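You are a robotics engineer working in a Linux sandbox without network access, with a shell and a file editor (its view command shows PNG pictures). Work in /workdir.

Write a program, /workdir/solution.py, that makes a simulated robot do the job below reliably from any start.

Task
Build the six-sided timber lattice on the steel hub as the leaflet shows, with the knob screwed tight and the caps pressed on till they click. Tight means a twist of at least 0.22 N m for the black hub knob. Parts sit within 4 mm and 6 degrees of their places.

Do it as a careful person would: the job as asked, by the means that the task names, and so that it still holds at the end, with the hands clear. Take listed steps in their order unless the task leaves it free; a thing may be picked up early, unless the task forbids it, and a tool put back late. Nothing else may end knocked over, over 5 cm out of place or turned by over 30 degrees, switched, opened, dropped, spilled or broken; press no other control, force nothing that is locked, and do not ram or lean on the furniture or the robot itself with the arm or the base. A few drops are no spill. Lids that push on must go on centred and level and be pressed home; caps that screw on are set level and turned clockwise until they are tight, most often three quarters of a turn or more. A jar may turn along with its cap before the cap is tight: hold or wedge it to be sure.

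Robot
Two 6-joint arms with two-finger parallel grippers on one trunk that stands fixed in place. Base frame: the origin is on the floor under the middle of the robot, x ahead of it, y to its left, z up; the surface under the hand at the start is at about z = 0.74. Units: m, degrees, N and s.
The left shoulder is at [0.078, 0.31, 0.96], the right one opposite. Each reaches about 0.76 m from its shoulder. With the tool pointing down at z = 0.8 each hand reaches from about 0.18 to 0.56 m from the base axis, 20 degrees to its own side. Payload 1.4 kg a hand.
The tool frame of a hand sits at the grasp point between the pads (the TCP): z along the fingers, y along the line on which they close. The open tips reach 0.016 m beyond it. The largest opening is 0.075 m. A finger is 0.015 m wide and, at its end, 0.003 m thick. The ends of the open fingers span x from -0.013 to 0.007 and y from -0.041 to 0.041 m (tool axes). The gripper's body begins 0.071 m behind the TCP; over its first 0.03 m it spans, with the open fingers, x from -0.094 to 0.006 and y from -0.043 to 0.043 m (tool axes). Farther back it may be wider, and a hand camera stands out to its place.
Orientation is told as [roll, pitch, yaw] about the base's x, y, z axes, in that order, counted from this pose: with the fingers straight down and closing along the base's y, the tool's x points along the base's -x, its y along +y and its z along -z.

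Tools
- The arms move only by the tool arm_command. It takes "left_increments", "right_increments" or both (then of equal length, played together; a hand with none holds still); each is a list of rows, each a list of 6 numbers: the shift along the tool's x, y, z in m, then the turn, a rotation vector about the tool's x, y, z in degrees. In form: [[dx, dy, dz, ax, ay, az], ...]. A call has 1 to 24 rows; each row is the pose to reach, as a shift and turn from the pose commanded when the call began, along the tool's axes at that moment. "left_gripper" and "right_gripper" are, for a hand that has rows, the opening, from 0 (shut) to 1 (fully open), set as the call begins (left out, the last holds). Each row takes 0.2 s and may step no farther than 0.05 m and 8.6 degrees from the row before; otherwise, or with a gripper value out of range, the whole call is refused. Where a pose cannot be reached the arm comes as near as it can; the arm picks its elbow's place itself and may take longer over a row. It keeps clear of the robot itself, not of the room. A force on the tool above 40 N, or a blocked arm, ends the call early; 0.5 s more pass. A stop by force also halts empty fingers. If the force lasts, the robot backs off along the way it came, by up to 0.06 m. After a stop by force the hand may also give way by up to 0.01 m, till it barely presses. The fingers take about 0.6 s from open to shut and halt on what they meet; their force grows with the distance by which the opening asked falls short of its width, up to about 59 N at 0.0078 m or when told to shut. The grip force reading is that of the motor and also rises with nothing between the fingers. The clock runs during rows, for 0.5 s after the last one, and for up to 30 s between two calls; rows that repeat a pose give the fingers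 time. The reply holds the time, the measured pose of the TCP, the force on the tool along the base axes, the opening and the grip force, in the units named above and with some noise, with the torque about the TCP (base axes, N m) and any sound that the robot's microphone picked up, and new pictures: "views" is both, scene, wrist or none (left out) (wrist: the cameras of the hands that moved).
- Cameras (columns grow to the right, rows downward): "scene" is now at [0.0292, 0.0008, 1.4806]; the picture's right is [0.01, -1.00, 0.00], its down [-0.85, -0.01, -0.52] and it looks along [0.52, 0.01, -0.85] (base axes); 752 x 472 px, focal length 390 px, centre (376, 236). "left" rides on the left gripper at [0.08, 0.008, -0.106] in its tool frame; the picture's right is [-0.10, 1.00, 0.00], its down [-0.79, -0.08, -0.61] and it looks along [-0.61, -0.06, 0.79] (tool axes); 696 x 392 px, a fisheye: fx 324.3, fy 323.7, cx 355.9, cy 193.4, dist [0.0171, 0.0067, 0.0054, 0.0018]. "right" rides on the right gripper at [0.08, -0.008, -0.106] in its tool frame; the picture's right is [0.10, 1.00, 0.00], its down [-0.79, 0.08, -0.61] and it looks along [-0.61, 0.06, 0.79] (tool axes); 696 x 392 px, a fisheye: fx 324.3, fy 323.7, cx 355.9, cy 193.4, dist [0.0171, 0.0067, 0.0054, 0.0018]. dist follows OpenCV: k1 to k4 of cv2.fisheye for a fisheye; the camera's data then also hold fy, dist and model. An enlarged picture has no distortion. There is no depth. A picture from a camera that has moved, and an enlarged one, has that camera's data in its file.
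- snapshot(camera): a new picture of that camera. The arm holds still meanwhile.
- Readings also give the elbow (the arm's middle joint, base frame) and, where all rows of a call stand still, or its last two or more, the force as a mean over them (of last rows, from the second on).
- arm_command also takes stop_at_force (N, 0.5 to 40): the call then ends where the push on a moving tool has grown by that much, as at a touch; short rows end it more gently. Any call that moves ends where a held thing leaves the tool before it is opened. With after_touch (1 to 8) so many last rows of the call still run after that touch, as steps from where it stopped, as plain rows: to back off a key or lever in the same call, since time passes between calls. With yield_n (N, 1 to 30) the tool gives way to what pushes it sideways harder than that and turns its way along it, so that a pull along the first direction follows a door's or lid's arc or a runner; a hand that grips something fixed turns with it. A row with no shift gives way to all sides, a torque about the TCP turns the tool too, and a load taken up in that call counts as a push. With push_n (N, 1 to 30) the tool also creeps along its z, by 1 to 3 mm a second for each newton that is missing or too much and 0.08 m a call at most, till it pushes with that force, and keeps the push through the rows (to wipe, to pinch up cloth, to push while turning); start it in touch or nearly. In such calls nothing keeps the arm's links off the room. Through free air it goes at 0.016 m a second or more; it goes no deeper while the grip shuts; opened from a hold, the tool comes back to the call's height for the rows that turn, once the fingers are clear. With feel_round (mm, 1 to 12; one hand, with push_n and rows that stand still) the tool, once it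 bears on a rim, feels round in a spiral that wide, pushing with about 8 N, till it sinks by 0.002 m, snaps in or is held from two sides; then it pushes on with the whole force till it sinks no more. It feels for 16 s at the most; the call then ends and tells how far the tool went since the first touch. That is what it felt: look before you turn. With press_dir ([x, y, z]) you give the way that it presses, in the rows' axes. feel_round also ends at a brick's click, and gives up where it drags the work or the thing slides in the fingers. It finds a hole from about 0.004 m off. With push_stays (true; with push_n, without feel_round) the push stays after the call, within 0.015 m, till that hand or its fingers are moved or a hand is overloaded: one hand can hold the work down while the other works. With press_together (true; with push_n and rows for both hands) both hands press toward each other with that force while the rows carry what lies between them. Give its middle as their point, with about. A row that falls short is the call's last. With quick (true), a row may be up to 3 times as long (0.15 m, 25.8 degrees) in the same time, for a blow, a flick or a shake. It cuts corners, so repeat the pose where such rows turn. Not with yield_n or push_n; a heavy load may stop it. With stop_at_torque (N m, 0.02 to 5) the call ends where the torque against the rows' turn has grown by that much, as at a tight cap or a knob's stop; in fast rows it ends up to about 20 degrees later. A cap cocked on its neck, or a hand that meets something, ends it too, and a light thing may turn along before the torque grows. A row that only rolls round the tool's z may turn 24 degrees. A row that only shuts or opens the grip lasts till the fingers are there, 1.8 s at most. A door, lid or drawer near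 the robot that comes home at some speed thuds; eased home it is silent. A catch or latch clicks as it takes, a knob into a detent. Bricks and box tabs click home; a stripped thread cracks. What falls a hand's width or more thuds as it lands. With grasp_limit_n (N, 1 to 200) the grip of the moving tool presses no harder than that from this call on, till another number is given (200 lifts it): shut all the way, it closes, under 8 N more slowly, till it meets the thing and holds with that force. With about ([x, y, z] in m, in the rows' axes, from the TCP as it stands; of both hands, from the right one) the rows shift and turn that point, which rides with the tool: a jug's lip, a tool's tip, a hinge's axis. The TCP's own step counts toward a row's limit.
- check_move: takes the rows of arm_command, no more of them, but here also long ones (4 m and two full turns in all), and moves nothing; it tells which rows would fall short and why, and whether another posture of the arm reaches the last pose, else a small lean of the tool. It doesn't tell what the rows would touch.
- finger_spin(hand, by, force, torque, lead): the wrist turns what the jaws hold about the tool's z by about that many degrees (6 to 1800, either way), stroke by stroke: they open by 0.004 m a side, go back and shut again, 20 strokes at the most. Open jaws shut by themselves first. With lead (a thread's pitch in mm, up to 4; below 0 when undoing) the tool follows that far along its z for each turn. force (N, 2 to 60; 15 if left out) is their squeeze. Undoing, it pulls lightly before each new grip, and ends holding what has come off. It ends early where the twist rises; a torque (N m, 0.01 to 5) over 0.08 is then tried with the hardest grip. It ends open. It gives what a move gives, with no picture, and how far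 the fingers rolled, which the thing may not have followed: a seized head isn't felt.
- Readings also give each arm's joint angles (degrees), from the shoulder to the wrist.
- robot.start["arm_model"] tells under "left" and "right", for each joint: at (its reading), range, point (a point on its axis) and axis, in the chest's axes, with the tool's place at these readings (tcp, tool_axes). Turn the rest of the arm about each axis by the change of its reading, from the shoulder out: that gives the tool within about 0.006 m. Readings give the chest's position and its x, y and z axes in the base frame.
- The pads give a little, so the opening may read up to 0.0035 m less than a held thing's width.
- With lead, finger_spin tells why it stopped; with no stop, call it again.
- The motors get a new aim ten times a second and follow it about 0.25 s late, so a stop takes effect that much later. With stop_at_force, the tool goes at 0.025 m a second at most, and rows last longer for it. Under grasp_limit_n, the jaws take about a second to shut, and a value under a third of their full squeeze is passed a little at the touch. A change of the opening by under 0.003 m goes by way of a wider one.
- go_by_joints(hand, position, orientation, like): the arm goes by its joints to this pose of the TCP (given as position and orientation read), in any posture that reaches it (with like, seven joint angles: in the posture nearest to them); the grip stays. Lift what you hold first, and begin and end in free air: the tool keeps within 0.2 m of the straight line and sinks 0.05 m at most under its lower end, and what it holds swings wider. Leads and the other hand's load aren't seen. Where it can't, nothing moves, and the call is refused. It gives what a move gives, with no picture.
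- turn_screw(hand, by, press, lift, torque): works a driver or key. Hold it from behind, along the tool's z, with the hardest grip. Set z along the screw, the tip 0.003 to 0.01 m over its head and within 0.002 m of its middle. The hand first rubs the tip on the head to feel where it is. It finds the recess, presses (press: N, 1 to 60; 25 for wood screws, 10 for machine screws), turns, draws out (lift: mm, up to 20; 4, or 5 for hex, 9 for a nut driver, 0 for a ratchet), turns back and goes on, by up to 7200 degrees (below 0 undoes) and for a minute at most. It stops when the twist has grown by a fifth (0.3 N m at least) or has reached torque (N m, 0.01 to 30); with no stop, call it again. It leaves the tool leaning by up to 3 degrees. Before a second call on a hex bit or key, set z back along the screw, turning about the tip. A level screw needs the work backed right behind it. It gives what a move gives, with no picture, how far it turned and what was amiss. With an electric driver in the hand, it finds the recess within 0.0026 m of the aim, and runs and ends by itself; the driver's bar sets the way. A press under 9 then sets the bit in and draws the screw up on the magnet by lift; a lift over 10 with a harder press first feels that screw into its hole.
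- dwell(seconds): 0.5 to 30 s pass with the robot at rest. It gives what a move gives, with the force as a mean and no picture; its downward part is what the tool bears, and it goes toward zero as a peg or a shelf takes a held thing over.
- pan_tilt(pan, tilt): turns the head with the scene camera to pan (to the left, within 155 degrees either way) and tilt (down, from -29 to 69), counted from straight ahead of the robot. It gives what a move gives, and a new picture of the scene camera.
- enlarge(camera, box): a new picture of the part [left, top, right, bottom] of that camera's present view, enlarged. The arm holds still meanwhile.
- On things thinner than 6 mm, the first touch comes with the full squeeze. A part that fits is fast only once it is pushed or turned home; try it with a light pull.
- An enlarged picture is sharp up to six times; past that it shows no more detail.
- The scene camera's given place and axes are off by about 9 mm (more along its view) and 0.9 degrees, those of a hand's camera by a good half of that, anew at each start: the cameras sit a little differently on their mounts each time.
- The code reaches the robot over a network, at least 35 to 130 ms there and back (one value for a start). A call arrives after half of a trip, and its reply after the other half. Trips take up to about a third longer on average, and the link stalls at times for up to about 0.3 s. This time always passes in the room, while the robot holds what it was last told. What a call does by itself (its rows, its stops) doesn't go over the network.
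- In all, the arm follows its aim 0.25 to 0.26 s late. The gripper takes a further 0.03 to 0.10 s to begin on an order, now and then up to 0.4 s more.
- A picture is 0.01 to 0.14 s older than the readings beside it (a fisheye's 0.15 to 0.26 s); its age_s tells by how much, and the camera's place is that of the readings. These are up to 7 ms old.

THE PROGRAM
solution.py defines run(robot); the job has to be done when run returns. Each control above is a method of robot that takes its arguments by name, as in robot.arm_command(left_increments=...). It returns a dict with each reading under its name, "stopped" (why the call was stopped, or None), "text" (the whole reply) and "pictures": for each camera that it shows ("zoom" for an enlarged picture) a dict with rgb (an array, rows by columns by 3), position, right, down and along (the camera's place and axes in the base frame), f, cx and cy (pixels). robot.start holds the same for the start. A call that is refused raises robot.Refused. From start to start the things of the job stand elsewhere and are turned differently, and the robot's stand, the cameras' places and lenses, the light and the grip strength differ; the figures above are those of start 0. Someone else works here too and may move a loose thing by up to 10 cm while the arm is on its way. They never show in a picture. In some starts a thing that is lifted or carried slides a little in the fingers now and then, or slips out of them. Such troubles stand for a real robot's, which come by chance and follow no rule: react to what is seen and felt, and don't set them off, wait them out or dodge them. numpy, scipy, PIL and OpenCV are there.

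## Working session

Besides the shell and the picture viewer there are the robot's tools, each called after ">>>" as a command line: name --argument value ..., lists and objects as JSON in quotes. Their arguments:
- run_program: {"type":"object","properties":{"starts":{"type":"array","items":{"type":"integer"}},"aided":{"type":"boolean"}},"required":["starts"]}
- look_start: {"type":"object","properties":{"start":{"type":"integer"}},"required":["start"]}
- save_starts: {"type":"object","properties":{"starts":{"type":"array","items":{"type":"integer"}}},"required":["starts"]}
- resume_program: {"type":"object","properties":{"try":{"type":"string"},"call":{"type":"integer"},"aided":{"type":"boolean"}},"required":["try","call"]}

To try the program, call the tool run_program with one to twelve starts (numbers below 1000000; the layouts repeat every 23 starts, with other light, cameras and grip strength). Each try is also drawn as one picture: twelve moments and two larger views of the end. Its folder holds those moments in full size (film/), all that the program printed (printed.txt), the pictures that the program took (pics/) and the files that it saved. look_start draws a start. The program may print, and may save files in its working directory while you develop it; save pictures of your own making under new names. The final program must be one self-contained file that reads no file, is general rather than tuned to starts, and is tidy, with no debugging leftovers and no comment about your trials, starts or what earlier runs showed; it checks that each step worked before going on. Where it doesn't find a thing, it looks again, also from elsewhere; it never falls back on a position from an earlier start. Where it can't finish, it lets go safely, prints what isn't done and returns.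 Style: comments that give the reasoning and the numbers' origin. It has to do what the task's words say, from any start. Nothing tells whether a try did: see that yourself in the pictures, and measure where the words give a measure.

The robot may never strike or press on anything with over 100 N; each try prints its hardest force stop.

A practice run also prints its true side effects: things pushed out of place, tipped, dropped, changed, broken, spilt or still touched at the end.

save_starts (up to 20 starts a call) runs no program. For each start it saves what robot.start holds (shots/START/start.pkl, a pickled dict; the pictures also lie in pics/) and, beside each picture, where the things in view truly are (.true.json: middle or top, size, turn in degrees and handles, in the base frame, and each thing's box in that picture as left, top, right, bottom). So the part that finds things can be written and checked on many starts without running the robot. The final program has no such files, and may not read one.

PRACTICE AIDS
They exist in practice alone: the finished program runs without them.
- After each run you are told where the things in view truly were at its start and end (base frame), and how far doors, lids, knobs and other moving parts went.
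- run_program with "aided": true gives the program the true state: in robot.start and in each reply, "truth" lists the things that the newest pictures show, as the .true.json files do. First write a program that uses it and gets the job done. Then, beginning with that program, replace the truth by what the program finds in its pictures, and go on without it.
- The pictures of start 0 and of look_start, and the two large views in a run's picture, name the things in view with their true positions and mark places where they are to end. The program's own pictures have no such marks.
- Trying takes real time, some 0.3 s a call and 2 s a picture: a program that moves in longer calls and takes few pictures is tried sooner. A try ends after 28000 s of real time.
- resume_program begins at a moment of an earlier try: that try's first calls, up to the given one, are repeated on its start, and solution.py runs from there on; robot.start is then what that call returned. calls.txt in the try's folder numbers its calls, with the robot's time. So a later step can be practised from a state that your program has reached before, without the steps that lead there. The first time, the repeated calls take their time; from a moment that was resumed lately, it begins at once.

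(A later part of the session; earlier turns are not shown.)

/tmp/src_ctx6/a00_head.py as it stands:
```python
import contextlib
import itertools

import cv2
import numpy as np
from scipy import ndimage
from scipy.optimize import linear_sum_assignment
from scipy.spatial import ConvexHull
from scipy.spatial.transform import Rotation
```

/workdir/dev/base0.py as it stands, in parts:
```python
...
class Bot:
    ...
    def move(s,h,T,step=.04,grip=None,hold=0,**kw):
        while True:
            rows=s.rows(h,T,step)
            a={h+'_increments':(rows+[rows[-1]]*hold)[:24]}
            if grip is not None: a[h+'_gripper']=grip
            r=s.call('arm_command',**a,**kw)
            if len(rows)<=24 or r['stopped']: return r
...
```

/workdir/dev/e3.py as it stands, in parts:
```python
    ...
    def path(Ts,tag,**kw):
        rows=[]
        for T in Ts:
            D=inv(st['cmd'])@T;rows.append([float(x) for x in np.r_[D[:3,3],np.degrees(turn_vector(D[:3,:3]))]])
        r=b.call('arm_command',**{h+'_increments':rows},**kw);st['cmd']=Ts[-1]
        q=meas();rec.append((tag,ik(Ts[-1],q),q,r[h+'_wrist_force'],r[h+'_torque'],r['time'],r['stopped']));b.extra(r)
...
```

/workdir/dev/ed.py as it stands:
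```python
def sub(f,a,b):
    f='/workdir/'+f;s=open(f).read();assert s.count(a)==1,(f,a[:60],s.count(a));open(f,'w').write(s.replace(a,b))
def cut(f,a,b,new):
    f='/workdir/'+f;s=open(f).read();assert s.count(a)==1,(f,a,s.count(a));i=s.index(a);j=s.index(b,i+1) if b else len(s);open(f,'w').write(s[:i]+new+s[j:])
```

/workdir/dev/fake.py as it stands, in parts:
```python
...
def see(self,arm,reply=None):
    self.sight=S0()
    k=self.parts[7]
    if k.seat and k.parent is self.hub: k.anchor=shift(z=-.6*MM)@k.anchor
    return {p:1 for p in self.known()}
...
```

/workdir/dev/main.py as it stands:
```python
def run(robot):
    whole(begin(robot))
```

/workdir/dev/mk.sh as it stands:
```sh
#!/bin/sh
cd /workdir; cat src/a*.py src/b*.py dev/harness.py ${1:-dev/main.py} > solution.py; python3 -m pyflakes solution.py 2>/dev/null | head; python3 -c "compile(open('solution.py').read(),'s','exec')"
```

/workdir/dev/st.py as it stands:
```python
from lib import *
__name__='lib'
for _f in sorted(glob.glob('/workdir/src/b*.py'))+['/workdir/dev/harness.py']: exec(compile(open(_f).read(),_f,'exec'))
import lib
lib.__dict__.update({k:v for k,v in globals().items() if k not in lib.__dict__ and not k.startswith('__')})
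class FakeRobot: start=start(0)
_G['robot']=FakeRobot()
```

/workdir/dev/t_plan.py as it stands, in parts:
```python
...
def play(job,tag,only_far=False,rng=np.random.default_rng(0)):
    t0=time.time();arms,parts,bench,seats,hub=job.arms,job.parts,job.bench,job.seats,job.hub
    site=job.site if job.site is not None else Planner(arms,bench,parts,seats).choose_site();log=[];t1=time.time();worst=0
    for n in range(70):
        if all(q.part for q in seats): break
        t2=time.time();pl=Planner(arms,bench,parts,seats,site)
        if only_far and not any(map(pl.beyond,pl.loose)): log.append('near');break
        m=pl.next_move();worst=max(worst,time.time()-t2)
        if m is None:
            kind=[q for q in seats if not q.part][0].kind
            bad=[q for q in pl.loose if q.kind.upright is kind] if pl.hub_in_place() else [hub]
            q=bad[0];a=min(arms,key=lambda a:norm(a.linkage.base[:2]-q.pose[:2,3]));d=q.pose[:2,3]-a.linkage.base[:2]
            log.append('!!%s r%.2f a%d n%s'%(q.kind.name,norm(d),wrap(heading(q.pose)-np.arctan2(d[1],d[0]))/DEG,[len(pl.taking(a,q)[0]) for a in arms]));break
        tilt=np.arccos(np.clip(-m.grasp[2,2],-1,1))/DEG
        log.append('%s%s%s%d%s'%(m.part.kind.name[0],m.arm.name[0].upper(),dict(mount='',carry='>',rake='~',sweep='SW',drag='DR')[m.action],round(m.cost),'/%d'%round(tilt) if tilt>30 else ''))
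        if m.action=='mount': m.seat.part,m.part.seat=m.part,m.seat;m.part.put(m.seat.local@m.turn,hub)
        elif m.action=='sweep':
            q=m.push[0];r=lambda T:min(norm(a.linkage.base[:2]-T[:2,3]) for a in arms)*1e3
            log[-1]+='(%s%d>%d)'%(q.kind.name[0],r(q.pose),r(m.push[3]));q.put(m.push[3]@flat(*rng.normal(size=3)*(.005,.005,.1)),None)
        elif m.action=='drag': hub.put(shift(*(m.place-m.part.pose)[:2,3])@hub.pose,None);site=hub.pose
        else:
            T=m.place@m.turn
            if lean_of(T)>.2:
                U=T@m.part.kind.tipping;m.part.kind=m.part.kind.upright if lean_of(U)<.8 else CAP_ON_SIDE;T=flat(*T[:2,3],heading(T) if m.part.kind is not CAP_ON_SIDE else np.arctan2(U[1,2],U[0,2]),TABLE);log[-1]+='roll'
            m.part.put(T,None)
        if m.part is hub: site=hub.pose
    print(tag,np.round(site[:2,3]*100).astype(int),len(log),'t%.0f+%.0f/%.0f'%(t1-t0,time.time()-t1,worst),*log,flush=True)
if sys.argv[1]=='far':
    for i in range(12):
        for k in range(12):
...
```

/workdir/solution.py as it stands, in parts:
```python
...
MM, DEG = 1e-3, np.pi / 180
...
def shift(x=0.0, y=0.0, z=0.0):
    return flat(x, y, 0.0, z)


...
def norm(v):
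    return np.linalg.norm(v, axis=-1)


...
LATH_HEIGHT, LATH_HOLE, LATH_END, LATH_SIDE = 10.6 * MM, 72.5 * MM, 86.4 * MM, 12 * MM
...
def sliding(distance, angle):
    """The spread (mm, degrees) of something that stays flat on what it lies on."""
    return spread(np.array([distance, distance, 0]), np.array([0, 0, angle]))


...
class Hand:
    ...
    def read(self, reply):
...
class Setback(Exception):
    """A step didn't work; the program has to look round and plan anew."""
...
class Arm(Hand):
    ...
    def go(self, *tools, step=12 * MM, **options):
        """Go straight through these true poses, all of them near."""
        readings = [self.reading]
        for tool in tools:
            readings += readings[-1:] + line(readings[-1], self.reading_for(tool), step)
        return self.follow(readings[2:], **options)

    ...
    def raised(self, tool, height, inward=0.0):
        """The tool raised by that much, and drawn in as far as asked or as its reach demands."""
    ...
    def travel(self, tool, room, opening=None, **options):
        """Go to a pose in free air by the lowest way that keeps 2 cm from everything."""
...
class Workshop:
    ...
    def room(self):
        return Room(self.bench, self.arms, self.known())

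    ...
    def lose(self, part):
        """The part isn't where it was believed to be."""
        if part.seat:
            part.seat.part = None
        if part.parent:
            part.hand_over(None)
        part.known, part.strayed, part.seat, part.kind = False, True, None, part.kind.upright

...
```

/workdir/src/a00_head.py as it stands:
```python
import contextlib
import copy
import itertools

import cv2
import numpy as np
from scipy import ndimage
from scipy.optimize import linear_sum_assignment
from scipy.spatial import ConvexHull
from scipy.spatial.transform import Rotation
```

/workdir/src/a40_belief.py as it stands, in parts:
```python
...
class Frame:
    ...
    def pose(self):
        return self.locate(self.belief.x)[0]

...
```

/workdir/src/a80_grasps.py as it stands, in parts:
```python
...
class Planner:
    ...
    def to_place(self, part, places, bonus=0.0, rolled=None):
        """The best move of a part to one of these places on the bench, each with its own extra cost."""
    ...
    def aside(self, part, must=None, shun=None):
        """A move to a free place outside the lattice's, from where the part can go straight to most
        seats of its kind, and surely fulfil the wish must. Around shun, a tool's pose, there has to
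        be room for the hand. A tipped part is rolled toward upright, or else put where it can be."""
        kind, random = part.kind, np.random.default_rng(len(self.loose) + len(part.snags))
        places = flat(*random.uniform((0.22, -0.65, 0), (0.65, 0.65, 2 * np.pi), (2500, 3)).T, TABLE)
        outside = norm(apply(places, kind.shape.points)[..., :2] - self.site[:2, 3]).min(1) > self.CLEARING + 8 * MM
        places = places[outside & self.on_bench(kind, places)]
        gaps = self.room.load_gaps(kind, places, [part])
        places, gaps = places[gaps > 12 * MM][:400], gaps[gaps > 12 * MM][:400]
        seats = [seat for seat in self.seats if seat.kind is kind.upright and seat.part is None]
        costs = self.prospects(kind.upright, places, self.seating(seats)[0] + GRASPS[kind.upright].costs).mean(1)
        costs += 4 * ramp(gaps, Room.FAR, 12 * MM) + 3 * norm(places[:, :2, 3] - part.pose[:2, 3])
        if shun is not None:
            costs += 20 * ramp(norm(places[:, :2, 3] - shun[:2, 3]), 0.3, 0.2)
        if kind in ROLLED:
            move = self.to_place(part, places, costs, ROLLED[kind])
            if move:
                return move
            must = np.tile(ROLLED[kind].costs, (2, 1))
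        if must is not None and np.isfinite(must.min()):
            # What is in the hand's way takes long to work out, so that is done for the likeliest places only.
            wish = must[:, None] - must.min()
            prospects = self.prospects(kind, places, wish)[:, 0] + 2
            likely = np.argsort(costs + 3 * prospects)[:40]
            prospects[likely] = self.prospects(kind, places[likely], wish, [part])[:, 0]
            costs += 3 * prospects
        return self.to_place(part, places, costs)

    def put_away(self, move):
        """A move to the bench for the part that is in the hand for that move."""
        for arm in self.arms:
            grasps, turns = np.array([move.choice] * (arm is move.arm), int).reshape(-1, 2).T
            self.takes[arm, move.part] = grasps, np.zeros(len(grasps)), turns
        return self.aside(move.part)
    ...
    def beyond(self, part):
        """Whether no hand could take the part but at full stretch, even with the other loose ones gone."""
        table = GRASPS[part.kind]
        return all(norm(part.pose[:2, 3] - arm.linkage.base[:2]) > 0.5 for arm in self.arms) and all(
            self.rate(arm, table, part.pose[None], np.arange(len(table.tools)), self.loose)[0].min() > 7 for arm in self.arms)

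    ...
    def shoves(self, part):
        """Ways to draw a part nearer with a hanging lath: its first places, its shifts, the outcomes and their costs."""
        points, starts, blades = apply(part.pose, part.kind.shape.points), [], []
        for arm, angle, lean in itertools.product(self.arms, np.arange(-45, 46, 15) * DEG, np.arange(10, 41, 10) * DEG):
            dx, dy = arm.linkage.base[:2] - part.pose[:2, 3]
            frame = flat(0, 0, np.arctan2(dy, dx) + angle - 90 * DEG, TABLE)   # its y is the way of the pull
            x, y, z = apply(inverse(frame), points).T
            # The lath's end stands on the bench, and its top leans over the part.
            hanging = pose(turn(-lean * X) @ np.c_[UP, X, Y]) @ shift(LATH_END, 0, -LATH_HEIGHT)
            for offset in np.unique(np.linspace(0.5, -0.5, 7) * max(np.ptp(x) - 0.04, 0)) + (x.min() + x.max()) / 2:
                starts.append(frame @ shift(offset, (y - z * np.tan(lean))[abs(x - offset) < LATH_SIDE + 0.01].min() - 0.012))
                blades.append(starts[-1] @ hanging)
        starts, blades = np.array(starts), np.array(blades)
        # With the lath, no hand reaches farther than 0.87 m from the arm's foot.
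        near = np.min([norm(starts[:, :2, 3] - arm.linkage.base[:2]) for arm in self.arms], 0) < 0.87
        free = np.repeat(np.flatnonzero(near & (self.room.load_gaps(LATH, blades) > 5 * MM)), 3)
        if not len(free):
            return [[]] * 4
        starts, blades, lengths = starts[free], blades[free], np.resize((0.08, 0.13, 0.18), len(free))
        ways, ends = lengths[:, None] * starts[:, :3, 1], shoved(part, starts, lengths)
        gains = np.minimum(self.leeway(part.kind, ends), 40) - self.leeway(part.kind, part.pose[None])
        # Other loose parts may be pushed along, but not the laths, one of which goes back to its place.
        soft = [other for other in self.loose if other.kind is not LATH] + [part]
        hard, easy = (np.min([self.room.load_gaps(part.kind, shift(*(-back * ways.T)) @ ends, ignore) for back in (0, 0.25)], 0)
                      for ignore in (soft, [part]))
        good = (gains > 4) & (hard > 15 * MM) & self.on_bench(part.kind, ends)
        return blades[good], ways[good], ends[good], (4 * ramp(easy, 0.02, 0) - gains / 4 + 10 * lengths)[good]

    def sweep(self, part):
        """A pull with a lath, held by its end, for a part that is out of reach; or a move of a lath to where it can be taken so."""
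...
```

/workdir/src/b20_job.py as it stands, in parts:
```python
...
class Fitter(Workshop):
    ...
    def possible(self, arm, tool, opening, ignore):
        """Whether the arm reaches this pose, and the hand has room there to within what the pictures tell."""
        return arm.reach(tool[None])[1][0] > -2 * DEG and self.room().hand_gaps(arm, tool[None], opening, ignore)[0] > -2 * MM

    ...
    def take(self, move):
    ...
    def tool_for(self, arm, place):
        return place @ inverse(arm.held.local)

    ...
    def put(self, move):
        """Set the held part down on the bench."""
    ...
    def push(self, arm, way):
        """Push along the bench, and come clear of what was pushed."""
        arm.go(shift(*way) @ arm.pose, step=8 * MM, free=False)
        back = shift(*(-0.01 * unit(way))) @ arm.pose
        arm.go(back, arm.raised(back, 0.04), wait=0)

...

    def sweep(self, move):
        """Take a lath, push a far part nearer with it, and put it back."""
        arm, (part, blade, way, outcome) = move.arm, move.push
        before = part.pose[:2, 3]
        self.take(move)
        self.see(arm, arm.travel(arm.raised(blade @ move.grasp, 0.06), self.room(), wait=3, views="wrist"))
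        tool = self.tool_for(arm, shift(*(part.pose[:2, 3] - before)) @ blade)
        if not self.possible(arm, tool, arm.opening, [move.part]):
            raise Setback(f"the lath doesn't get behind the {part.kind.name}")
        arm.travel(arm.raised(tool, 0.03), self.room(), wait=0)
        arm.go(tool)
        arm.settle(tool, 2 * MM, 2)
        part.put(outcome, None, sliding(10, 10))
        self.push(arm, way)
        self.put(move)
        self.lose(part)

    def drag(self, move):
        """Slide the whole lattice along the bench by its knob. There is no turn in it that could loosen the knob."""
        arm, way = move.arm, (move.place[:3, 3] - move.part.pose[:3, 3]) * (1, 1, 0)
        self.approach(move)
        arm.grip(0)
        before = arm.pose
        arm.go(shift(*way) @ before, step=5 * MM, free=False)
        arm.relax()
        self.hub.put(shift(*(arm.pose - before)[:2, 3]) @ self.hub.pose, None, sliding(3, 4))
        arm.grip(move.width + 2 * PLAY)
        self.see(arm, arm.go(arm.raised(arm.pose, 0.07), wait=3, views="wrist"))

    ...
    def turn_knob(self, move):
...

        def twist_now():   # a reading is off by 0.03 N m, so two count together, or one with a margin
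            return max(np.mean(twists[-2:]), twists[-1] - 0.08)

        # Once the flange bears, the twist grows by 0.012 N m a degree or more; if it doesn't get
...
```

```bash
cd /workdir; cat src/a50_kinematics.py src/a70_room.py src/a60_bench.py src/a25_hand.py
```

```text
# ----------------------------------------------------------------------------
# The arms' kinematics
# ----------------------------------------------------------------------------

class Linkage:
    """One arm as robot.start["arm_model"] describes it, in the base frame."""

    def __init__(self, start, hand):
        model = start["arm_model"][hand]
        chest = pose(np.array(start["chest axes"]).T, start["chest position"])
        self.used = [i for i, (low, high) in enumerate(model["range"]) if high > low]
        self.zero = np.radians(model["at"])[self.used]
        self.low, self.high = np.radians(model["range"])[self.used].T
        self.points = apply(chest, model["point"])[self.used]
        self.axes = unit(np.array(model["axis"])[self.used] @ chest[:3, :3].T)
        u, _, vt = np.linalg.svd(np.array(model["tool_axes"]).T)
        self.tool = chest @ pose(u @ vt, model["tcp"])
        # Stretched straight up, the arm shows the lengths that the closed solution needs.
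        self.upright = np.array([0, 0, 0, 0, 90 * DEG, 0])
        tool, jacobian, points = self.forward(self.upright)
        self.signs = np.sign((jacobian[3:].T * [UP, Y, Y, Y, X, UP]).sum(1))
        self.base = np.r_[points[0, :2], points[1, 2]]
        self.shoulder = points[1, 0] - points[0, 0]
        self.upper, self.fore = np.diff(points[1:4, [2, 0]], axis=0) @ (1, 1j)
        wrist = np.r_[points[5, :2], points[4, 2]]
        self.neck = wrist[2] - points[3, 2]
        self.wrist = apply(inverse(tool), wrist)

    def forward(self, joints):
        """The tool's pose, its Jacobian (shift and turn per joint), and the joints' places."""
        T, points, axes = np.eye(4), [], []
        for point, axis, angle in zip(self.points, self.axes, joints - self.zero):
            points.append(T[:3, :3] @ point + T[:3, 3])
            axes.append(T[:3, :3] @ axis)
            rotation = turn(axis * angle)
            T = T @ pose(rotation, point - rotation @ point)
        T = T @ self.tool
        points, axes = np.array(points), np.array(axes)
        return T, np.vstack([np.cross(axes, T[:3, 3] - points).T, axes.T]), points

    def solve(self, tools, errors=np.zeros(6)):
        """Joint readings, elbow up, for a stack of poses, and each one's room (in radians) to the
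        nearest joint limit or to the stretched elbow; below 0 the pose is out of reach."""
        x, y, z = (apply(tools, [self.wrist])[:, 0] - self.base).T
        azimuth = np.arctan2(y, x)
        axes = (spin(-azimuth) @ tools)[:, :3, :3]
        pitch = np.arctan2(axes[:, 0, 2], axes[:, 2, 2]) % (2 * np.pi)
        # In the arm's plane, places are complex numbers: up is real, outward imaginary.
        reach = z + 1j * (np.hypot(x, y) - self.shoulder) - self.neck * np.exp(1j * pitch)
        upper, fore = abs(self.upper), abs(self.fore)
        cosine = (abs(reach) ** 2 - upper ** 2 - fore ** 2) / (2 * upper * fore)
        # Near the full stretch the joints race and the robot's own solver may give up, so the arm
        # is called stretched at a bend of 18 degrees, 6 mm short of it, and never sent below 14.
        bend = np.arccos(np.clip(cosine, -1, 1))
        slack = np.where(cosine > 1, 1 - cosine, bend) - max(self.signs[2] * errors[2], 0) - 18 * DEG
        bend = np.maximum(bend, 14 * DEG)
        shoulder = wrap(np.angle(reach / (upper + fore * np.exp(1j * bend)) / self.upper))
        elbow = bend - np.angle(self.fore / self.upper)
        joints = self.upright - errors + self.signs * np.c_[
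            azimuth, shoulder, elbow, pitch - shoulder - elbow,
            -np.arcsin(np.clip(axes[:, 1, 2], -1, 1)), np.arctan2(axes[:, 1, 0], axes[:, 1, 1])]
        return joints, np.minimum(np.minimum(joints - self.low, self.high - joints).min(1), slack)

    def within(self, joints):
        """These joint angles, kept off the limits by the 1.5 degrees that a command may be off."""
        return np.clip(joints, self.low + 1.5 * DEG, self.high - 1.5 * DEG)

    def angles(self, tool):
        return self.solve(tool[None])[0][0]

    def weight(self, joints, load):
        """The torques that the arm's own weight (a guess from its looks) and a load in kg put on the joints."""
        tool, jacobian, points = self.forward(joints)
        masses = np.array([1.3, 1.0, 0.4, 0.4, 0.7, load])
        places = np.array([(points[1] + points[2]) / 2, (points[2] + points[3]) / 2, points[3], points[5],
                           apply(tool, (-0.04, 0, -0.1)), tool[:3, 3]])
        levers = np.cross(places[None] - points[:, None], -9.81 * UP) * jacobian[3:].T[:, None]
        return (levers.sum(2) * (np.arange(6)[:, None] <= (1, 2, 3, 4, 5, 5))) @ masses


class Hand:
    """Where a hand truly is. The readings come from the motors; the truth differs by joint offsets,
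    gear ratios, bending under weight, the place of the arm's foot, and a small rest that is the
    same for postures that are near each other. The filter learns all that from the pictures."""

    REST = spread(0.7, 0.1)
    TYPICAL = np.array([0, 30, 85, 50, 90, 0]) * DEG

    def __init__(self, belief, start, name):
        self.belief, self.name = belief, name
        self.side = 1 if name == "left" else -1
        self.linkage = Linkage(start, name)
        self.offsets = belief.add(np.array([1, 1.2, 1.2, 3, 3, 3]) * DEG)
        self.ratios = belief.add(np.full(6, 0.008))
        self.bending = belief.add(np.array([0, 0.2, 0.25, 0.7, 0.7, 0]) * DEG)   # for each N m
        self.foot = belief.add(spread(12, 0.7))
        self.rest = belief.add(self.REST)
        self.load, self.joints = 0.0, None
        self.fingers = [Frame(belief, np.eye(4), self) for _ in FINGERS]
        for finger, kind in zip(self.fingers, FINGERS):
            finger.kind = kind
        self.read(start)
        self.camera = Camera(name, belief, inverse(self.reading) @ Picture(start["pictures"][name]).pose, self, spread(4, 0.4))

    def read(self, reply):
        joints = np.radians(reply[self.name + "_joint angles"])[self.linkage.used]
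        if self.joints is not None:
            self.belief.fade(self.rest, self.REST, np.exp(-norm(joints - self.joints) / 0.6))
        self.joints = joints
        rotation = Rotation.from_euler("xyz", reply[self.name + "_orientation"], degrees=True).as_matrix()
        self.reading = pose(rotation @ FINGERS_DOWN, reply[self.name + "_position"])
        self.opening = reply[self.name + "_opening"]
        self.force = np.array(reply.get(self.name + "_mean force", reply[self.name + "_wrist_force"]))
        self.torque = np.array(reply[self.name + "_torque"])
        for finger, way in zip(self.fingers, (-0.5, 0.5)):
            finger.anchor = shift(y=way * self.opening)
        self.located = None

    def model(self, joints, reading, x):
        """The true pose that goes with a reading, and its twist for a change of the state."""
        linkage = self.linkage
        sweep, torques = joints - self.TYPICAL, linkage.weight(joints, self.load)
        T, jacobian, _ = linkage.forward(joints + x[self.offsets] + x[self.ratios] * sweep + x[self.bending] * torques)
        jacobian[:3] += np.cross(T[:3, 3], jacobian[3:].T).T
        foot = shift(*linkage.base)
        T = foot @ stepped(x[self.foot]) @ inverse(foot) @ T @ inverse(linkage.forward(joints)[0]) @ reading
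        J = np.zeros((6, len(x)))
        J[:, self.offsets], J[:, self.ratios], J[:, self.bending] = jacobian, jacobian * sweep, jacobian * torques
        J[:, self.foot], J[:, self.rest] = twist(foot), twist(T)
        return T @ stepped(x[self.rest]), J

    def locate(self, x):
        if self.located is None or not np.array_equal(x, self.located[0]):
            self.located = x.copy(), self.model(self.joints, self.reading, x)
        return self.located[1]

    @property
    def pose(self):
        return self.locate(self.belief.x)[0]

    def reach(self, tools):
        """Linkage.solve for true poses, with the errors of a typical posture."""
        x, linkage = self.belief.x, self.linkage
        foot = shift(*linkage.base)
        errors = x[self.offsets] + x[self.bending] * linkage.weight(self.TYPICAL, self.load)
        return linkage.solve(foot @ inverse(stepped(x[self.foot])) @ inverse(foot) @ tools, errors)

    def reading_for(self, tool):
        """The reading at which the tool truly has this pose."""
        reading = tool
        for _ in range(3):
            joints = self.linkage.angles(reading)
            reading = reading @ inverse(self.model(joints, reading, self.belief.x)[0]) @ tool
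        return reading


class Room:
    """What a hand can bump into."""

    FAR = 30 * MM   # larger gaps aren't told apart

    def __init__(self, bench, arms, things):
        self.bench, self.feet = bench, [arm.linkage.base[:2] for arm in arms]
        self.things = {thing: (thing.kind.shape, thing.pose) for thing in things}

    def furniture_gaps(self, points):
        x, y, z = points.T
        depth, between_ends = self.bench.behind_leaflet(points[:, :2])
        # The leaflet is 0.27 m high and leans back by 30 degrees or more; 8 mm are for its fit.
        leaflet = np.max([-between_ends, (z - TABLE) * np.sin(28 * DEG) - depth * np.cos(28 * DEG), z - TABLE - 0.27], 0)
        # The robot's own plate and the arms' feet, as check_move shows them, and whatever stands beside the bench.
        plate = np.max([x - 0.165, abs(y) - 0.44, z - 0.87], 0)
        feet = [np.maximum(norm(points[:, :2] - foot) - 0.06, z - 1.04) for foot in self.feet]
        sides = self.bench.corners()[:, 1]
        beside = np.maximum(np.minimum(y - sides.min(), sides.max() - y) + 0.1, z - 0.92)
        return np.min([leaflet - 8 * MM, plate, beside, *feet], 0)

    def part_gaps(self, points, ignore=()):
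        gaps = np.full(len(points), self.FAR)
        low = np.flatnonzero(points[:, 2] < TABLE + 0.11)
        for thing, (shape, place) in self.things.items():
            if thing not in ignore:
                near = low[norm(points[low] - apply(place, shape.middle)) < shape.radius + self.FAR]
                gaps[near] = np.minimum(gaps[near], shape.gap(apply(inverse(place), points[near])))
        return gaps

    def hand_gaps(self, arm, tools, openings, ignore=()):
        """The least gap round the hand, for each of these poses."""
        points = apply(tools, HAND_POINTS[:, :3])
        points += (np.asarray(openings).reshape(-1, 1) * HAND_POINTS[:, 3])[..., None] * tools[:, None, :3, 1]
        listed = points.reshape(-1, 3)
        gaps = np.minimum(self.furniture_gaps(listed), self.part_gaps(listed, ignore)).reshape(len(tools), -1)
        # The fingertips are meant to come near the bench.
        heights = points[..., 2] - TABLE
        gaps = np.minimum(gaps, heights + 10 * MM * ((HAND_POINTS[:, 2] > -5 * MM) & (heights > 0)))
        # A degree of error in the hand's turn shows more, the farther back a point lies.
        gaps -= 0.02 * norm(HAND_POINTS[:, :3] - FINGER_TIP * UP)
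        # The forearm, 0.1 m thick, runs from the wrist toward the shoulder.
        wrist = apply(tools, [arm.linkage.wrist])
        forearm = wrist + np.array([0, 0.08, 0.16, 0.24])[:, None] * unit(arm.linkage.base - wrist) * (1, 1, 0)
        depth, between_ends = self.bench.behind_leaflet(forearm[..., :2])
        leaflet = np.maximum(-between_ends, (forearm[..., 2] - TABLE) / 2 - depth * np.cos(30 * DEG))
        return np.minimum(gaps.min(1), leaflet.min(1) - 0.05)

    def load_gaps(self, kind, places, ignore=()):
        """The least gap round a part, apart from the bench under it, for each of these poses."""
        points = apply(places, kind.shape.points).reshape(-1, 3)
        return np.minimum(self.furniture_gaps(points), self.part_gaps(points, ignore)).reshape(len(places), -1).min(1)

    def gaps(self, arm, tools, opening):
        """The least gap round the hand and what it holds, for each of these poses."""
        gaps = self.hand_gaps(arm, tools, opening, [arm.held])
        if not arm.held:
            return gaps
        places, kind = tools @ arm.held.local, arm.held.kind
        return np.min([gaps, self.load_gaps(kind, places, [arm.held]), apply(places, kind.shape.points)[..., 2].min(1) - TABLE], 0)

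# ----------------------------------------------------------------------------
# The bench and the leaflet that stands on it
# ----------------------------------------------------------------------------

class Bench:
    """The bench's corners and the leaflet's foot. They are kept as pixels of the head's camera,
    so that they follow what is learnt about that camera later on."""

    CELL = 4 * MM

    def __init__(self, picture, camera):
        self.picture, self.camera = picture, camera
        xs, ys = np.arange(0.05, 1.2, self.CELL), np.arange(-1, 1, self.CELL)
        cells = np.transpose(grid(xs, ys, [TABLE]))
        pixels = self.pixels(cells)
        blue, pale, dark = (picture.sample(picture.tones[name], pixels.reshape(len(xs), -1, 2)) > 0.5
                            for name in ("bench", "lath", "spoke"))
        # A row of parts may cut the blue in two, so their colours join it up.
        joined = ndimage.binary_closing(blue | pale | dark, np.ones((3, 3)))
        blue &= self.largest(joined & picture.inside(pixels).reshape(blue.shape), 7)
        corners = cv2.boxPoints(cv2.minAreaRect(cells[blue.ravel(), :2].astype(np.float32)))
        self.corner_pixels = self.pixels(np.c_[corners, np.full(4, TABLE)])
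        # The leaflet is the only thing on the bench that is more than 12 cm across. It leans
        # back, so its nearest edge in the picture is its foot.
        sheet = self.largest(~blue & (self.inside(cells[:, :2]) > 0).reshape(blue.shape), 31)
        self.foot_pixels = None
        if sheet.any():
            columns = np.flatnonzero(sheet.any(0))
            x, y = xs[sheet.argmax(0)[columns]], ys[columns]
            near = x < np.median(x) + 0.03
            for tolerance in (15 * MM, 8 * MM, 8 * MM):
                line = np.polyfit(y[near], x[near], 1)
                near = abs(np.polyval(line, y) - x) < tolerance
            ends = y[near][[0, -1]]
            self.foot_pixels = self.pixels(np.c_[np.polyval(line, ends), ends, np.full(2, TABLE)])

    @staticmethod
    def largest(mask, width):
        """The largest patch of the mask that is at least so many cells wide."""
        labels, _ = ndimage.label(cv2.morphologyEx(mask.astype(np.uint8), cv2.MORPH_OPEN, np.ones((width, width)),
                                                   borderValue=0))
        return labels == 1 + np.argmax(np.bincount(labels.ravel(), minlength=2)[1:])

    def eye(self):
        return self.picture.pose @ stepped(self.camera.belief.x[self.camera.index])

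    def pixels(self, points):
        return self.picture.project(apply(inverse(self.eye()), points))

    def corners(self):
        return self.picture.ground(self.eye(), self.corner_pixels)[:, :2]

    def inside(self, points):
        """How far these points (x, y) are inside the bench's edges."""
        corners = self.corners()
        middles = (corners + np.roll(corners, 1, 0)) / 2
        inward = unit(corners.mean(0) - middles)
        return (points @ inward.T - (middles * inward).sum(1)).min(-1)

    def behind_leaflet(self, points):
        """How far these points (x, y) are behind the leaflet's foot, and how far between its ends."""
        if self.foot_pixels is None:
            return np.full((2,) + points.shape[:-1], -1.0)
        ends = self.picture.ground(self.eye(), self.foot_pixels)[:, :2]
        along, offsets = unit(ends[1] - ends[0]), points - ends.mean(0)
        return offsets @ (along[1], -along[0]), norm(ends[1] - ends[0]) / 2 - abs(offsets @ along)

    def in_view(self, points, camera):
        """Whether a part may be seen at these points: the leaflet's drawings of parts don't count."""
        depth, between_ends = self.behind_leaflet(points)
        eye = camera[:2, 3]
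        at_foot = points + (eye - points) * (np.maximum(depth, 0) / (depth - self.behind_leaflet(eye)[0]))[:, None]
        # Rising toward the camera, the sheet covers a wedge that widens a little faster than the rays do.
        covered = (depth > 0) & (np.maximum(between_ends, self.behind_leaflet(at_foot)[1]) > 0)
        return (self.inside(points) > 0) & ~covered

# The hand, in its tool frame, from pictures of it and from the data sheet. A finger is a
# triangular plate, upright in front and slanting away behind; y counts from its pad.
FINGER_FRONT = MM * np.array([(6.3, 2.9, 16), (6.4, 5.6, 0), (7.3, 7.7, -14), (6.6, 14.8, -29), (6.9, 21.2, -45)])
FINGER_BACK = MM * np.array([(-4.8, 0.1, 16), (-11.8, 0, 8), (-19.5, 0.2, 0), (-44, 0.9, -15)])
FINGER_TIP = 16 * MM
FULL_OPENING = 75 * MM


def finger_shape(side):
    shape, mirror = Shape(), np.array([1, side, 1])
    front, back = FINGER_FRONT * mirror, FINGER_BACK * mirror
    tip = front[0] * (1, 0, 1)
    for edge, other in ((front, side * Y - X), (back, 2 * side * Y - X)):
        for a, b in zip(edge, edge[1:]):
            shape.line(a, b, X, other)
    shape.line(tip, front[0], X, UP, 3, 3)
    shape.line(tip, back[0], -side * Y, UP)
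    root = MM * mirror * np.array([(6.5, 0, -70), (6.5, 23.5, -52), (6.5, 23.5, -70), (-94, 0, -48), (-94, 23.5, -70)])
    shape.hull(np.vstack([tip, front[:3], back[:3], front[2] * (1, 0, 1)]))
    shape.hull(np.vstack([front[2:], back[2:], front[2] * (1, 0, 1), root]))
    return shape.done()


def palm_shape():
    shape = Shape()
    shape.block(-94 * MM, 8 * MM, 60 * MM, -100 * MM, -58 * MM)
    return shape.done()


FINGERS = [Kind("finger", 2, 0, finger_shape(side), 0, np.zeros(3), np.zeros(3)) for side in (-1, 1)]
PALM = palm_shape()


def hand_points():
    """Points on the hand's outside: x, y, z, and their shift along y for each unit of opening."""
    depths = np.array([16, 12, 8, 3, -3, -10, -18, -27, -36, -46])
    thickness = np.interp(-depths * MM, -FINGER_FRONT[:, 2], FINGER_FRONT[:, 1]) / MM
    back = np.interp(-depths, (-16, 0, 29, 46), (-7, -26, -64, -94))
    points = [(x, side * y, z, side / 2) for side in (-1, 1) for z, outer, behind in zip(depths, thickness, back)
              for x in (6.5, behind) for y in (0, outer)]
    points += [(x, side * y, z, side / 2) for side in (-1, 1) for x, z in ((0, 16), (-38, -9), (-48, -17), (-58, -25))
               for y in (0, np.interp(-z, -depths, thickness))]
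    palm, wrist = box_points((-94, -60, -26, 8), (-60, -30, 0, 30, 60), (-58,)), box_points((-94, 8), (-45, 45), (-100, -170))
    camera = box_points((64, 96), (-26, 0, 26), (-96, -130))
    points += [(*point, 0) for point in np.vstack([palm, wrist, camera])]
    return np.array(points) * (MM, MM, MM, 1)


HAND_POINTS = hand_points()
```

```bash
cd /workdir/dev; export OMP_NUM_THREADS=1; cat > /tmp/w.py <<'E'
import sys,resource,faulthandler,runpy,atexit
faulthandler.dump_traceback_later(150,exit=True)
atexit.register(lambda:print('MB',resource.getrusage(0).ru_maxrss//1024))
sys.argv=sys.argv[1:];sys.path.insert(0,'.');runpy.run_path(sys.argv[0],run_name='__main__')
E
time python3 /tmp/w.py t_plan.py f 9,0 2>&1 | tail -20
```

```text
Timeout (0:02:30)!
Thread 0x00007f375675c780 (most recent call first):
  File "/workdir/src/a50_kinematics.py", line 78 in weight
  File "/workdir/src/a50_kinematics.py", line 146 in reach
  File "/workdir/src/a80_grasps.py", line 162 in postures
  File "/workdir/src/a80_grasps.py", line 174 in rate
  File "/workdir/src/a80_grasps.py", line 423 in sweep
  File "/workdir/src/a80_grasps.py", line 474 in next_move
  File "t_plan.py", line 23 in play
  File "t_plan.py", line 50 in <module>
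  File "<frozen runpy>", line 88 in _run_code
  File "<frozen runpy>", line 98 in _run_module_code
  File "<frozen runpy>", line 294 in run_path
  File "/tmp/w.py", line 4 in <module>
real	2m30.076s
user	2m16.403s
sys	0m13.129s
```

```bash
cd /workdir; PYTHONPATH=$PYTHONPATH:dev python3 - <<'E'
from ed import *
sub('dev/t_plan.py',"        if m.part is hub: site=hub.pose\n    print","        if m.part is hub: site=hub.pose\n        if os.environ.get('V'): print(log[-1],parts.index(m.part),m.part.pose[:2,3]*1e3,[(parts.index(p),p.kind.name,p.pose[:2,3]*1e3) for p in pl.loose if pl.beyond(p)],'%.1f'%(time.time()-t2),flush=True)\n        if only_far and n>12: break\n    print")
E
cd dev; export OMP_NUM_THREADS=1; time V=1 python3 /tmp/w.py t_plan.py f 9,0 2>&1 | tail -20
```

```text
lR>3 9 [ 338.5 -453.0] [(6, 'spoke', array([798.3, 348.0])), (10, 'lath', array([ 668.8, -173.0])), (11, 'lath', array([ 672.4, -378.0]))] 1.5
cL>1 14 [393.2 205.0] [(6, 'spoke', array([798.3, 348.0])), (10, 'lath', array([ 668.8, -173.0])), (11, 'lath', array([ 672.4, -378.0]))] 4.2
cR>1 18 [ 390.8 -236.7] [(6, 'spoke', array([798.3, 348.0])), (10, 'lath', array([ 668.8, -173.0])), (11, 'lath', array([ 672.4, -378.0]))] 3.9
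hR>0 0 [418.7 -20.0] [(6, 'spoke', array([798.3, 348.0])), (10, 'lath', array([ 668.8, -173.0])), (11, 'lath', array([ 672.4, -378.0]))] 0.4
lR>56 9 [ 338.5 -453.0] [(6, 'spoke', array([798.3, 348.0])), (10, 'lath', array([ 668.8, -173.0])), (11, 'lath', array([ 672.4, -378.0]))] 10.3
lR>56 9 [ 338.5 -453.0] [(6, 'spoke', array([798.3, 348.0])), (10, 'lath', array([ 668.8, -173.0])), (11, 'lath', array([ 672.4, -378.0]))] 10.9
lR>56 9 [ 338.5 -453.0] [(6, 'spoke', array([798.3, 348.0])), (10, 'lath', array([ 668.8, -173.0])), (11, 'lath', array([ 672.4, -378.0]))] 11.7
lR>56 9 [ 338.5 -453.0] [(6, 'spoke', array([798.3, 348.0])), (10, 'lath', array([ 668.8, -173.0])), (11, 'lath', array([ 672.4, -378.0]))] 10.5
lR>56 9 [ 338.5 -453.0] [(6, 'spoke', array([798.3, 348.0])), (10, 'lath', array([ 668.8, -173.0])), (11, 'lath', array([ 672.4, -378.0]))] 12.2
lR>56 9 [ 338.5 -453.0] [(6, 'spoke', array([798.3, 348.0])), (10, 'lath', array([ 668.8, -173.0])), (11, 'lath', array([ 672.4, -378.0]))] 11.9
lR>56 9 [ 338.5 -453.0] [(6, 'spoke', array([798.3, 348.0])), (10, 'lath', array([ 668.8, -173.0])), (11, 'lath', array([ 672.4, -378.0]))] 12.1
lR>56 9 [ 338.5 -453.0] [(6, 'spoke', array([798.3, 348.0])), (10, 'lath', array([ 668.8, -173.0])), (11, 'lath', array([ 672.4, -378.0]))] 12.0
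lR>56 9 [ 338.5 -453.0] [(6, 'spoke', array([798.3, 348.0])), (10, 'lath', array([ 668.8, -173.0])), (11, 'lath', array([ 672.4, -378.0]))] 11.7
lR>56 9 [ 338.5 -453.0] [(6, 'spoke', array([798.3, 348.0])), (10, 'lath', array([ 668.8, -173.0])), (11, 'lath', array([ 672.4, -378.0]))] 10.9
9,0 [42 -2] 14 t5+124/12 lR>3 cL>1 cR>1 hR>0 lR>56 lR>56 lR>56 lR>56 lR>56 lR>56 lR>56 lR>56 lR>56 lR>56
MB 475
real	2m13.065s
user	2m1.935s
sys	0m10.804s
```

```bash
cd /workdir; for s in 0 1 2 3 4 5 6 7 8 9 10 11; do echo "== $s"; grep -A1 "knob z" runs/022_start$s/log.txt | grep -v '^--' | grep "knob z" | tail -2 | tr -s ' ' | cut -c1-260; done; grep -h -i "twist\|knob" runs/022_start5/*.txt | grep -v "knob z\|MOVE" | head -5; ls runs/022_start5 | grep -v "^s0\|state"
```

```text
== 0
== 1
[400] knob z 29.0 stroke 180 twist 0.00 [-4 10 8 8 10 14 10 11 6 7 7 10 8 10 10 3 8 8 6 6 10 8 5 6 5] F [ 0.2 1.7 26.2] hub [374.3 -21.8 39.9]
[431] knob z 27.9 stroke 180 twist 0.31 [ 2 13 9 11 10 8 13 10 10 9 7 8 6 9 8 11 13 12 13 15 15 32 32 36 39] F [-0.6 0.3 25.3] hub [374.3 -21.2 39.9]
== 2
[451] knob z 28.5 stroke 180 twist 0.04 [-1 9 5 4 5 7 6 5 8 2 5 1 1 6 9 6 5 8 9 8 3 7 8 3 16] F [ 1.2 0.3 26.1] hub [370.0 -0.5 49.7]
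[467] knob z 27.8 stroke 180 twist 0.36 [ 7 17 18 12 19 20 25 31 33 40 50] F [-2.5 -3.1 27.1] hub [370.1 -0.7 49.8]
== 3
[242] knob z 30.4 stroke 20 twist 0.00 [0 9] F [2.7 4.8 6.5] hub [400.6 102.4 -40.3]
== 4
[402] knob z 33.9 stroke 180 twist 0.00 [0 3 6] F [1.8 0.5 0.3] hub [433.6 63.9 9.5]
[445] knob z 34.3 stroke 185 twist 0.00 [8 2 6] F [ 0.3 -1.9 11.1] hub [431.3 65.6 10.6]
== 5
[348] knob z 32.9 stroke 180 twist 0.00 [ 2 -3 -3] F [ 3.8 -1.5 1.3] hub [369.4 81.7 29.8]
[391] knob z 33.0 stroke 175 twist 0.00 [-2 5 3] F [ 1.9 -0.5 10.8] hub [366.3 87.2 31.0]
== 6
[377] knob z 32.2 stroke 180 twist 0.00 [1 0 4] F [ 1.1 2.7 -0.1] hub [396.2 65.7 19.9]
[423] knob z 33.1 stroke 175 twist 0.00 [3 7 6] F [0.2 0.6 7.8] hub [393.8 71.6 19.0]
== 7
[268] knob z 34.7 stroke 15 twist 0.00 [7 9] F [3.5 3.5 9.6] hub [373.5 119.7 19.7]
[282] knob z 34.7 stroke 200 twist 0.00 [-6 9 8] F [ 3.8 -2.0 6.7] hub [373.5 118.9 19.8]
== 8
[399] knob z 33.4 stroke 200 twist 0.00 [-4 9 8] F [ 0.6 -0.8 9.1] hub [377.6 102.3 30.1]
[413] knob z 32.5 stroke 195 twist 0.00 [1 1 2] F [2.2 0.3 0.5] hub [377.5 102.4 30.0]
== 9
[435] knob z 28.6 stroke 180 twist 0.03 [-1 6 7 7 6 4 9 6 7 8 8 8 9 8 10 4 9 13 11 4 15 0 5 9 11] F [ 1.5 2.8 26.1] hub [379.8 -60.3 39.7]
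[459] knob z 28.0 stroke 180 twist 0.39 [-6 7 3 5 5 6 9 13 12 11 18 16 19 24 26 34 40 58] F [ 1.1 1.8 26.1] hub [379.8 -60.7 39.7]
== 10
[506] knob z 25.4 stroke 180 twist -0.01 [ 4 11 10 18 12 10 13 12 13 12 8 13 6 7 4 7 2 6 3 2 2 7 3 6 6 8 -2] F [ 1.7 1.6 27.6] hub [373.3 -60.4 -20.6]
[537] knob z 27.2 stroke 180 twist 0.30 [ 7 4 13 8 14 9 11 13 9 6 10 10 4 9 3 8 13 9 19 11 24 23 36 33 36] F [ 2.8 0.4 28.6] hub [373.2 -60.1 -20.6]
== 11
[381] knob z 34.2 stroke 180 twist 0.00 [1 1 7] F [ 2.0 -0.8 9.6] hub [369.3 101.7 31.6]
[425] knob z 32.8 stroke 180 twist 0.00 [6 6 6] F [ 0.5 -1.0 9.3] hub [367.8 101.6 32.3]
[37]   identify knob True [ 291.4 -154.0] [ 291.5 -154.3  740.0    0.0    0.0   -0.5]
[278] SETBACK the fingers have missed a knob
[278] RECOVER knob held False op 0.1 at [369.3  80.3 774.5]
[293] SETBACK the fingers don't get down beside a knob
[293] RECOVER knob held False op 52.7 at [369.5  81.6 774.5]
calls.txt
film
film.png
log.txt
pics
printed.txt
solution.py
```

```bash
cd /workdir; PYTHONPATH=$PYTHONPATH:dev python3 - <<'E'
from ed import *
f='src/a80_grasps.py'
sub(f,'''            costs += 3 * prospects
        return self.to_place(part, places, costs)
''','''            costs += 3 * prospects
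            # If one move doesn't bring it to a place that will do, it should bring it nearer to one.
            hopeless = prospects >= 3 * self.EXTRA_MOVE
            if hopeless.all():
                return None
            costs += 30 * hopeless * norm(places[:, :2, 3] - places[costs.argmin(), :2, 3])
        return self.to_place(part, places, costs)
''')
sub(f,"[abs(x - offset) < LATH_SIDE + 0.01].min() - 0.012))","[abs(x - offset) < LATH_SIDE + 0.01].min() - 0.015))")
f='src/b20_job.py'
cut(f,'    def sweep(self, move):','    def drag(','''    def sweep(self, move):
        """Take a lath by one end, draw a far part nearer with the other, and put the lath back."""
        arm, (part, blade, way, outcome) = move.arm, move.push
        before = part.pose[:2, 3]
        self.take(move)
        self.see(arm, arm.travel(arm.raised(blade @ move.grasp, 0.06), self.room(), wait=3, views="wrist"))
        tool = self.tool_for(arm, shift(*(part.pose[:2, 3] - before)) @ blade)
        if not self.possible(arm, tool, arm.opening, [move.part]):
            raise Setback(f"the lath doesn't get behind the {part.kind.name}")
        arm.travel(arm.raised(tool, 0.03), self.room(), wait=0)
        # The stretched arm is soft enough to be sent a little into the bench, so the end is surely down.
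        arm.go(shift(z=-3 * MM) @ tool, step=6 * MM, free=False)
        part.put(outcome, None, sliding(10, 10))
        self.push(arm, way)
        self.put(move)
        self.lose(part)

''')
sub(f,'''        def twist_now():   # a reading is off by 0.03 N m, so two count together, or one with a margin
            return max(np.mean(twists[-2:]), twists[-1] - 0.08)
''','''        def twist_now():   # a reading is off by 0.03 N m: one needs a wider margin than two, and ten a narrower
            return max(twists[-1] - 0.08, np.mean(twists[-2:]), np.mean(twists[-10:]) + 0.04)
''')
s=open('src/a00_head.py').read()
open('src/a00_head.py','w').write('''"""Builds the six-sided timber lattice on the steel hub, in the leaflet's order: six spokes on the
hub's pegs, the knob screwed tight, three lower and three upper laths on the pins, six caps.

The parts are found by fitting their outlines to the pictures. One Kalman filter holds their places
together with the errors of the cameras and of the arms' readings, so each picture improves them
all. A planner picks the next move from what is known then; each move is checked by the fingers'
opening, by a picture or by a sound, and after a setback the robot looks round and plans anew.

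Units are metres, radians and newtons. A pose is a 4 x 4 matrix, in the base frame unless told otherwise.
"""
'''+s)
E
sh dev/mk.sh; cd dev; export OMP_NUM_THREADS=1; python3 names.py ../solution.py; (V=1 python3 /tmp/w.py t_plan.py f 9,0 2>&1 | tail -20 | cut -c1-200) & (timeout 400 python3 fake.py 3 0.01 > /tmp/fake.txt 2>&1; grep -c MOVE /tmp/fake.txt; grep -v "END\|press\| off \|MOVE\|knob z" /tmp/fake.txt | tail -20 | cut -c1-200); wait
```

```text
attrs? ['Refused', '__self__', '_reconstructor', 'as_matrix', 'as_rotvec', 'basename', 'default_rng', 'equations', 'format_exc', 'from_euler', 'from_matrix', 'getrusage', 'head_hues', 'ru_maxrss', 'suppress']
unused? ['carry', 'drag', 'mount', 'persistent_id', 'persistent_load', 'reducer_override', 'rel', 'run', 'screw']
lR>3 9 [ 338.5 -453.0] [(6, 'spoke', array([798.3, 348.0])), (10, 'lath', array([ 668.8, -173.0])), (11, 'lath', array([ 672.4, -378.0]))] 1.2
cL>1 14 [393.2 205.0] [(6, 'spoke', array([798.3, 348.0])), (10, 'lath', array([ 668.8, -173.0])), (11, 'lath', array([ 672.4, -378.0]))] 3.7
cR>1 18 [ 390.8 -236.7] [(6, 'spoke', array([798.3, 348.0])), (10, 'lath', array([ 668.8, -173.0])), (11, 'lath', array([ 672.4, -378.0]))] 4.1
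hR>0 0 [418.7 -20.0] [(6, 'spoke', array([798.3, 348.0])), (10, 'lath', array([ 668.8, -173.0])), (11, 'lath', array([ 672.4, -378.0]))] 0.5
lR>76 13 [ 349.0 -298.3] [(6, 'spoke', array([798.3, 348.0])), (10, 'lath', array([ 668.8, -173.0])), (11, 'lath', array([ 672.4, -378.0]))] 11.0
lL>11/46 13 [386.4 367.2] [(6, 'spoke', array([798.3, 348.0])), (10, 'lath', array([ 668.8, -173.0])), (11, 'lath', array([ 672.4, -378.0]))] 11.6
lLSW-13(s739>641) 13 [386.4 367.2] [(10, 'lath', array([ 668.8, -173.0])), (11, 'lath', array([ 672.4, -378.0]))] 6.3
lR~2/36 10 [ 600.3 -187.3] [(11, 'lath', array([ 672.4, -378.0]))] 0.6
lR~4/36 11 [ 632.7 -373.0] [(11, 'lath', array([ 632.7, -373.0]))] 0.6
lR~6/36 11 [ 563.3 -364.1] [] 0.6
9,0 [42 -2] 11 t4+40/11 lR>3 cL>1 cR>1 hR>0 lR>76 lL>11/46 lLSW-13(s739>641) lR~2/36 lR~4/36 lR~6/36 near
MB 475
34
[497] ROUND step 5 missing [] hub [386.2  99.5  20.0] skews [-0.9 -0.9 -0.9 -0.9 -0.9 -0.9]
[498]   > arm_command 
[499]   > arm_command 
[500]   > arm_command 
[501]   > arm_command 
[501]   lose lath 13 [509.8  75.6 740.0]
[502]   > arm_command 
[503]   > arm_command 
[504]   > arm_command 
[505]   > arm_command 
[505] ROUND step 5 missing [] hub [386.2  99.5  20.0] skews [-0.9 -0.9 -0.9 -0.9 -0.9 -0.9]
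[506]   > arm_command 
[507]   > arm_command 
[508]   > arm_command 
[509]   > arm_command 
[509]   lose lath 13 [509.8  75.6 740.0]
[510]   > arm_command 
[511]   > arm_command 
[512]   > arm_command 
[513]   > arm_command 
```

```bash
cd /workdir; rm -rf /tmp/src_ctx8a; cp -r src /tmp/src_ctx8a; sh dev/mk.sh; df -h /workdir | tail -1; du -sh runs
```

```text
/dev/vda        252G  3.1G   79G   4% /
1.6G	runs
```

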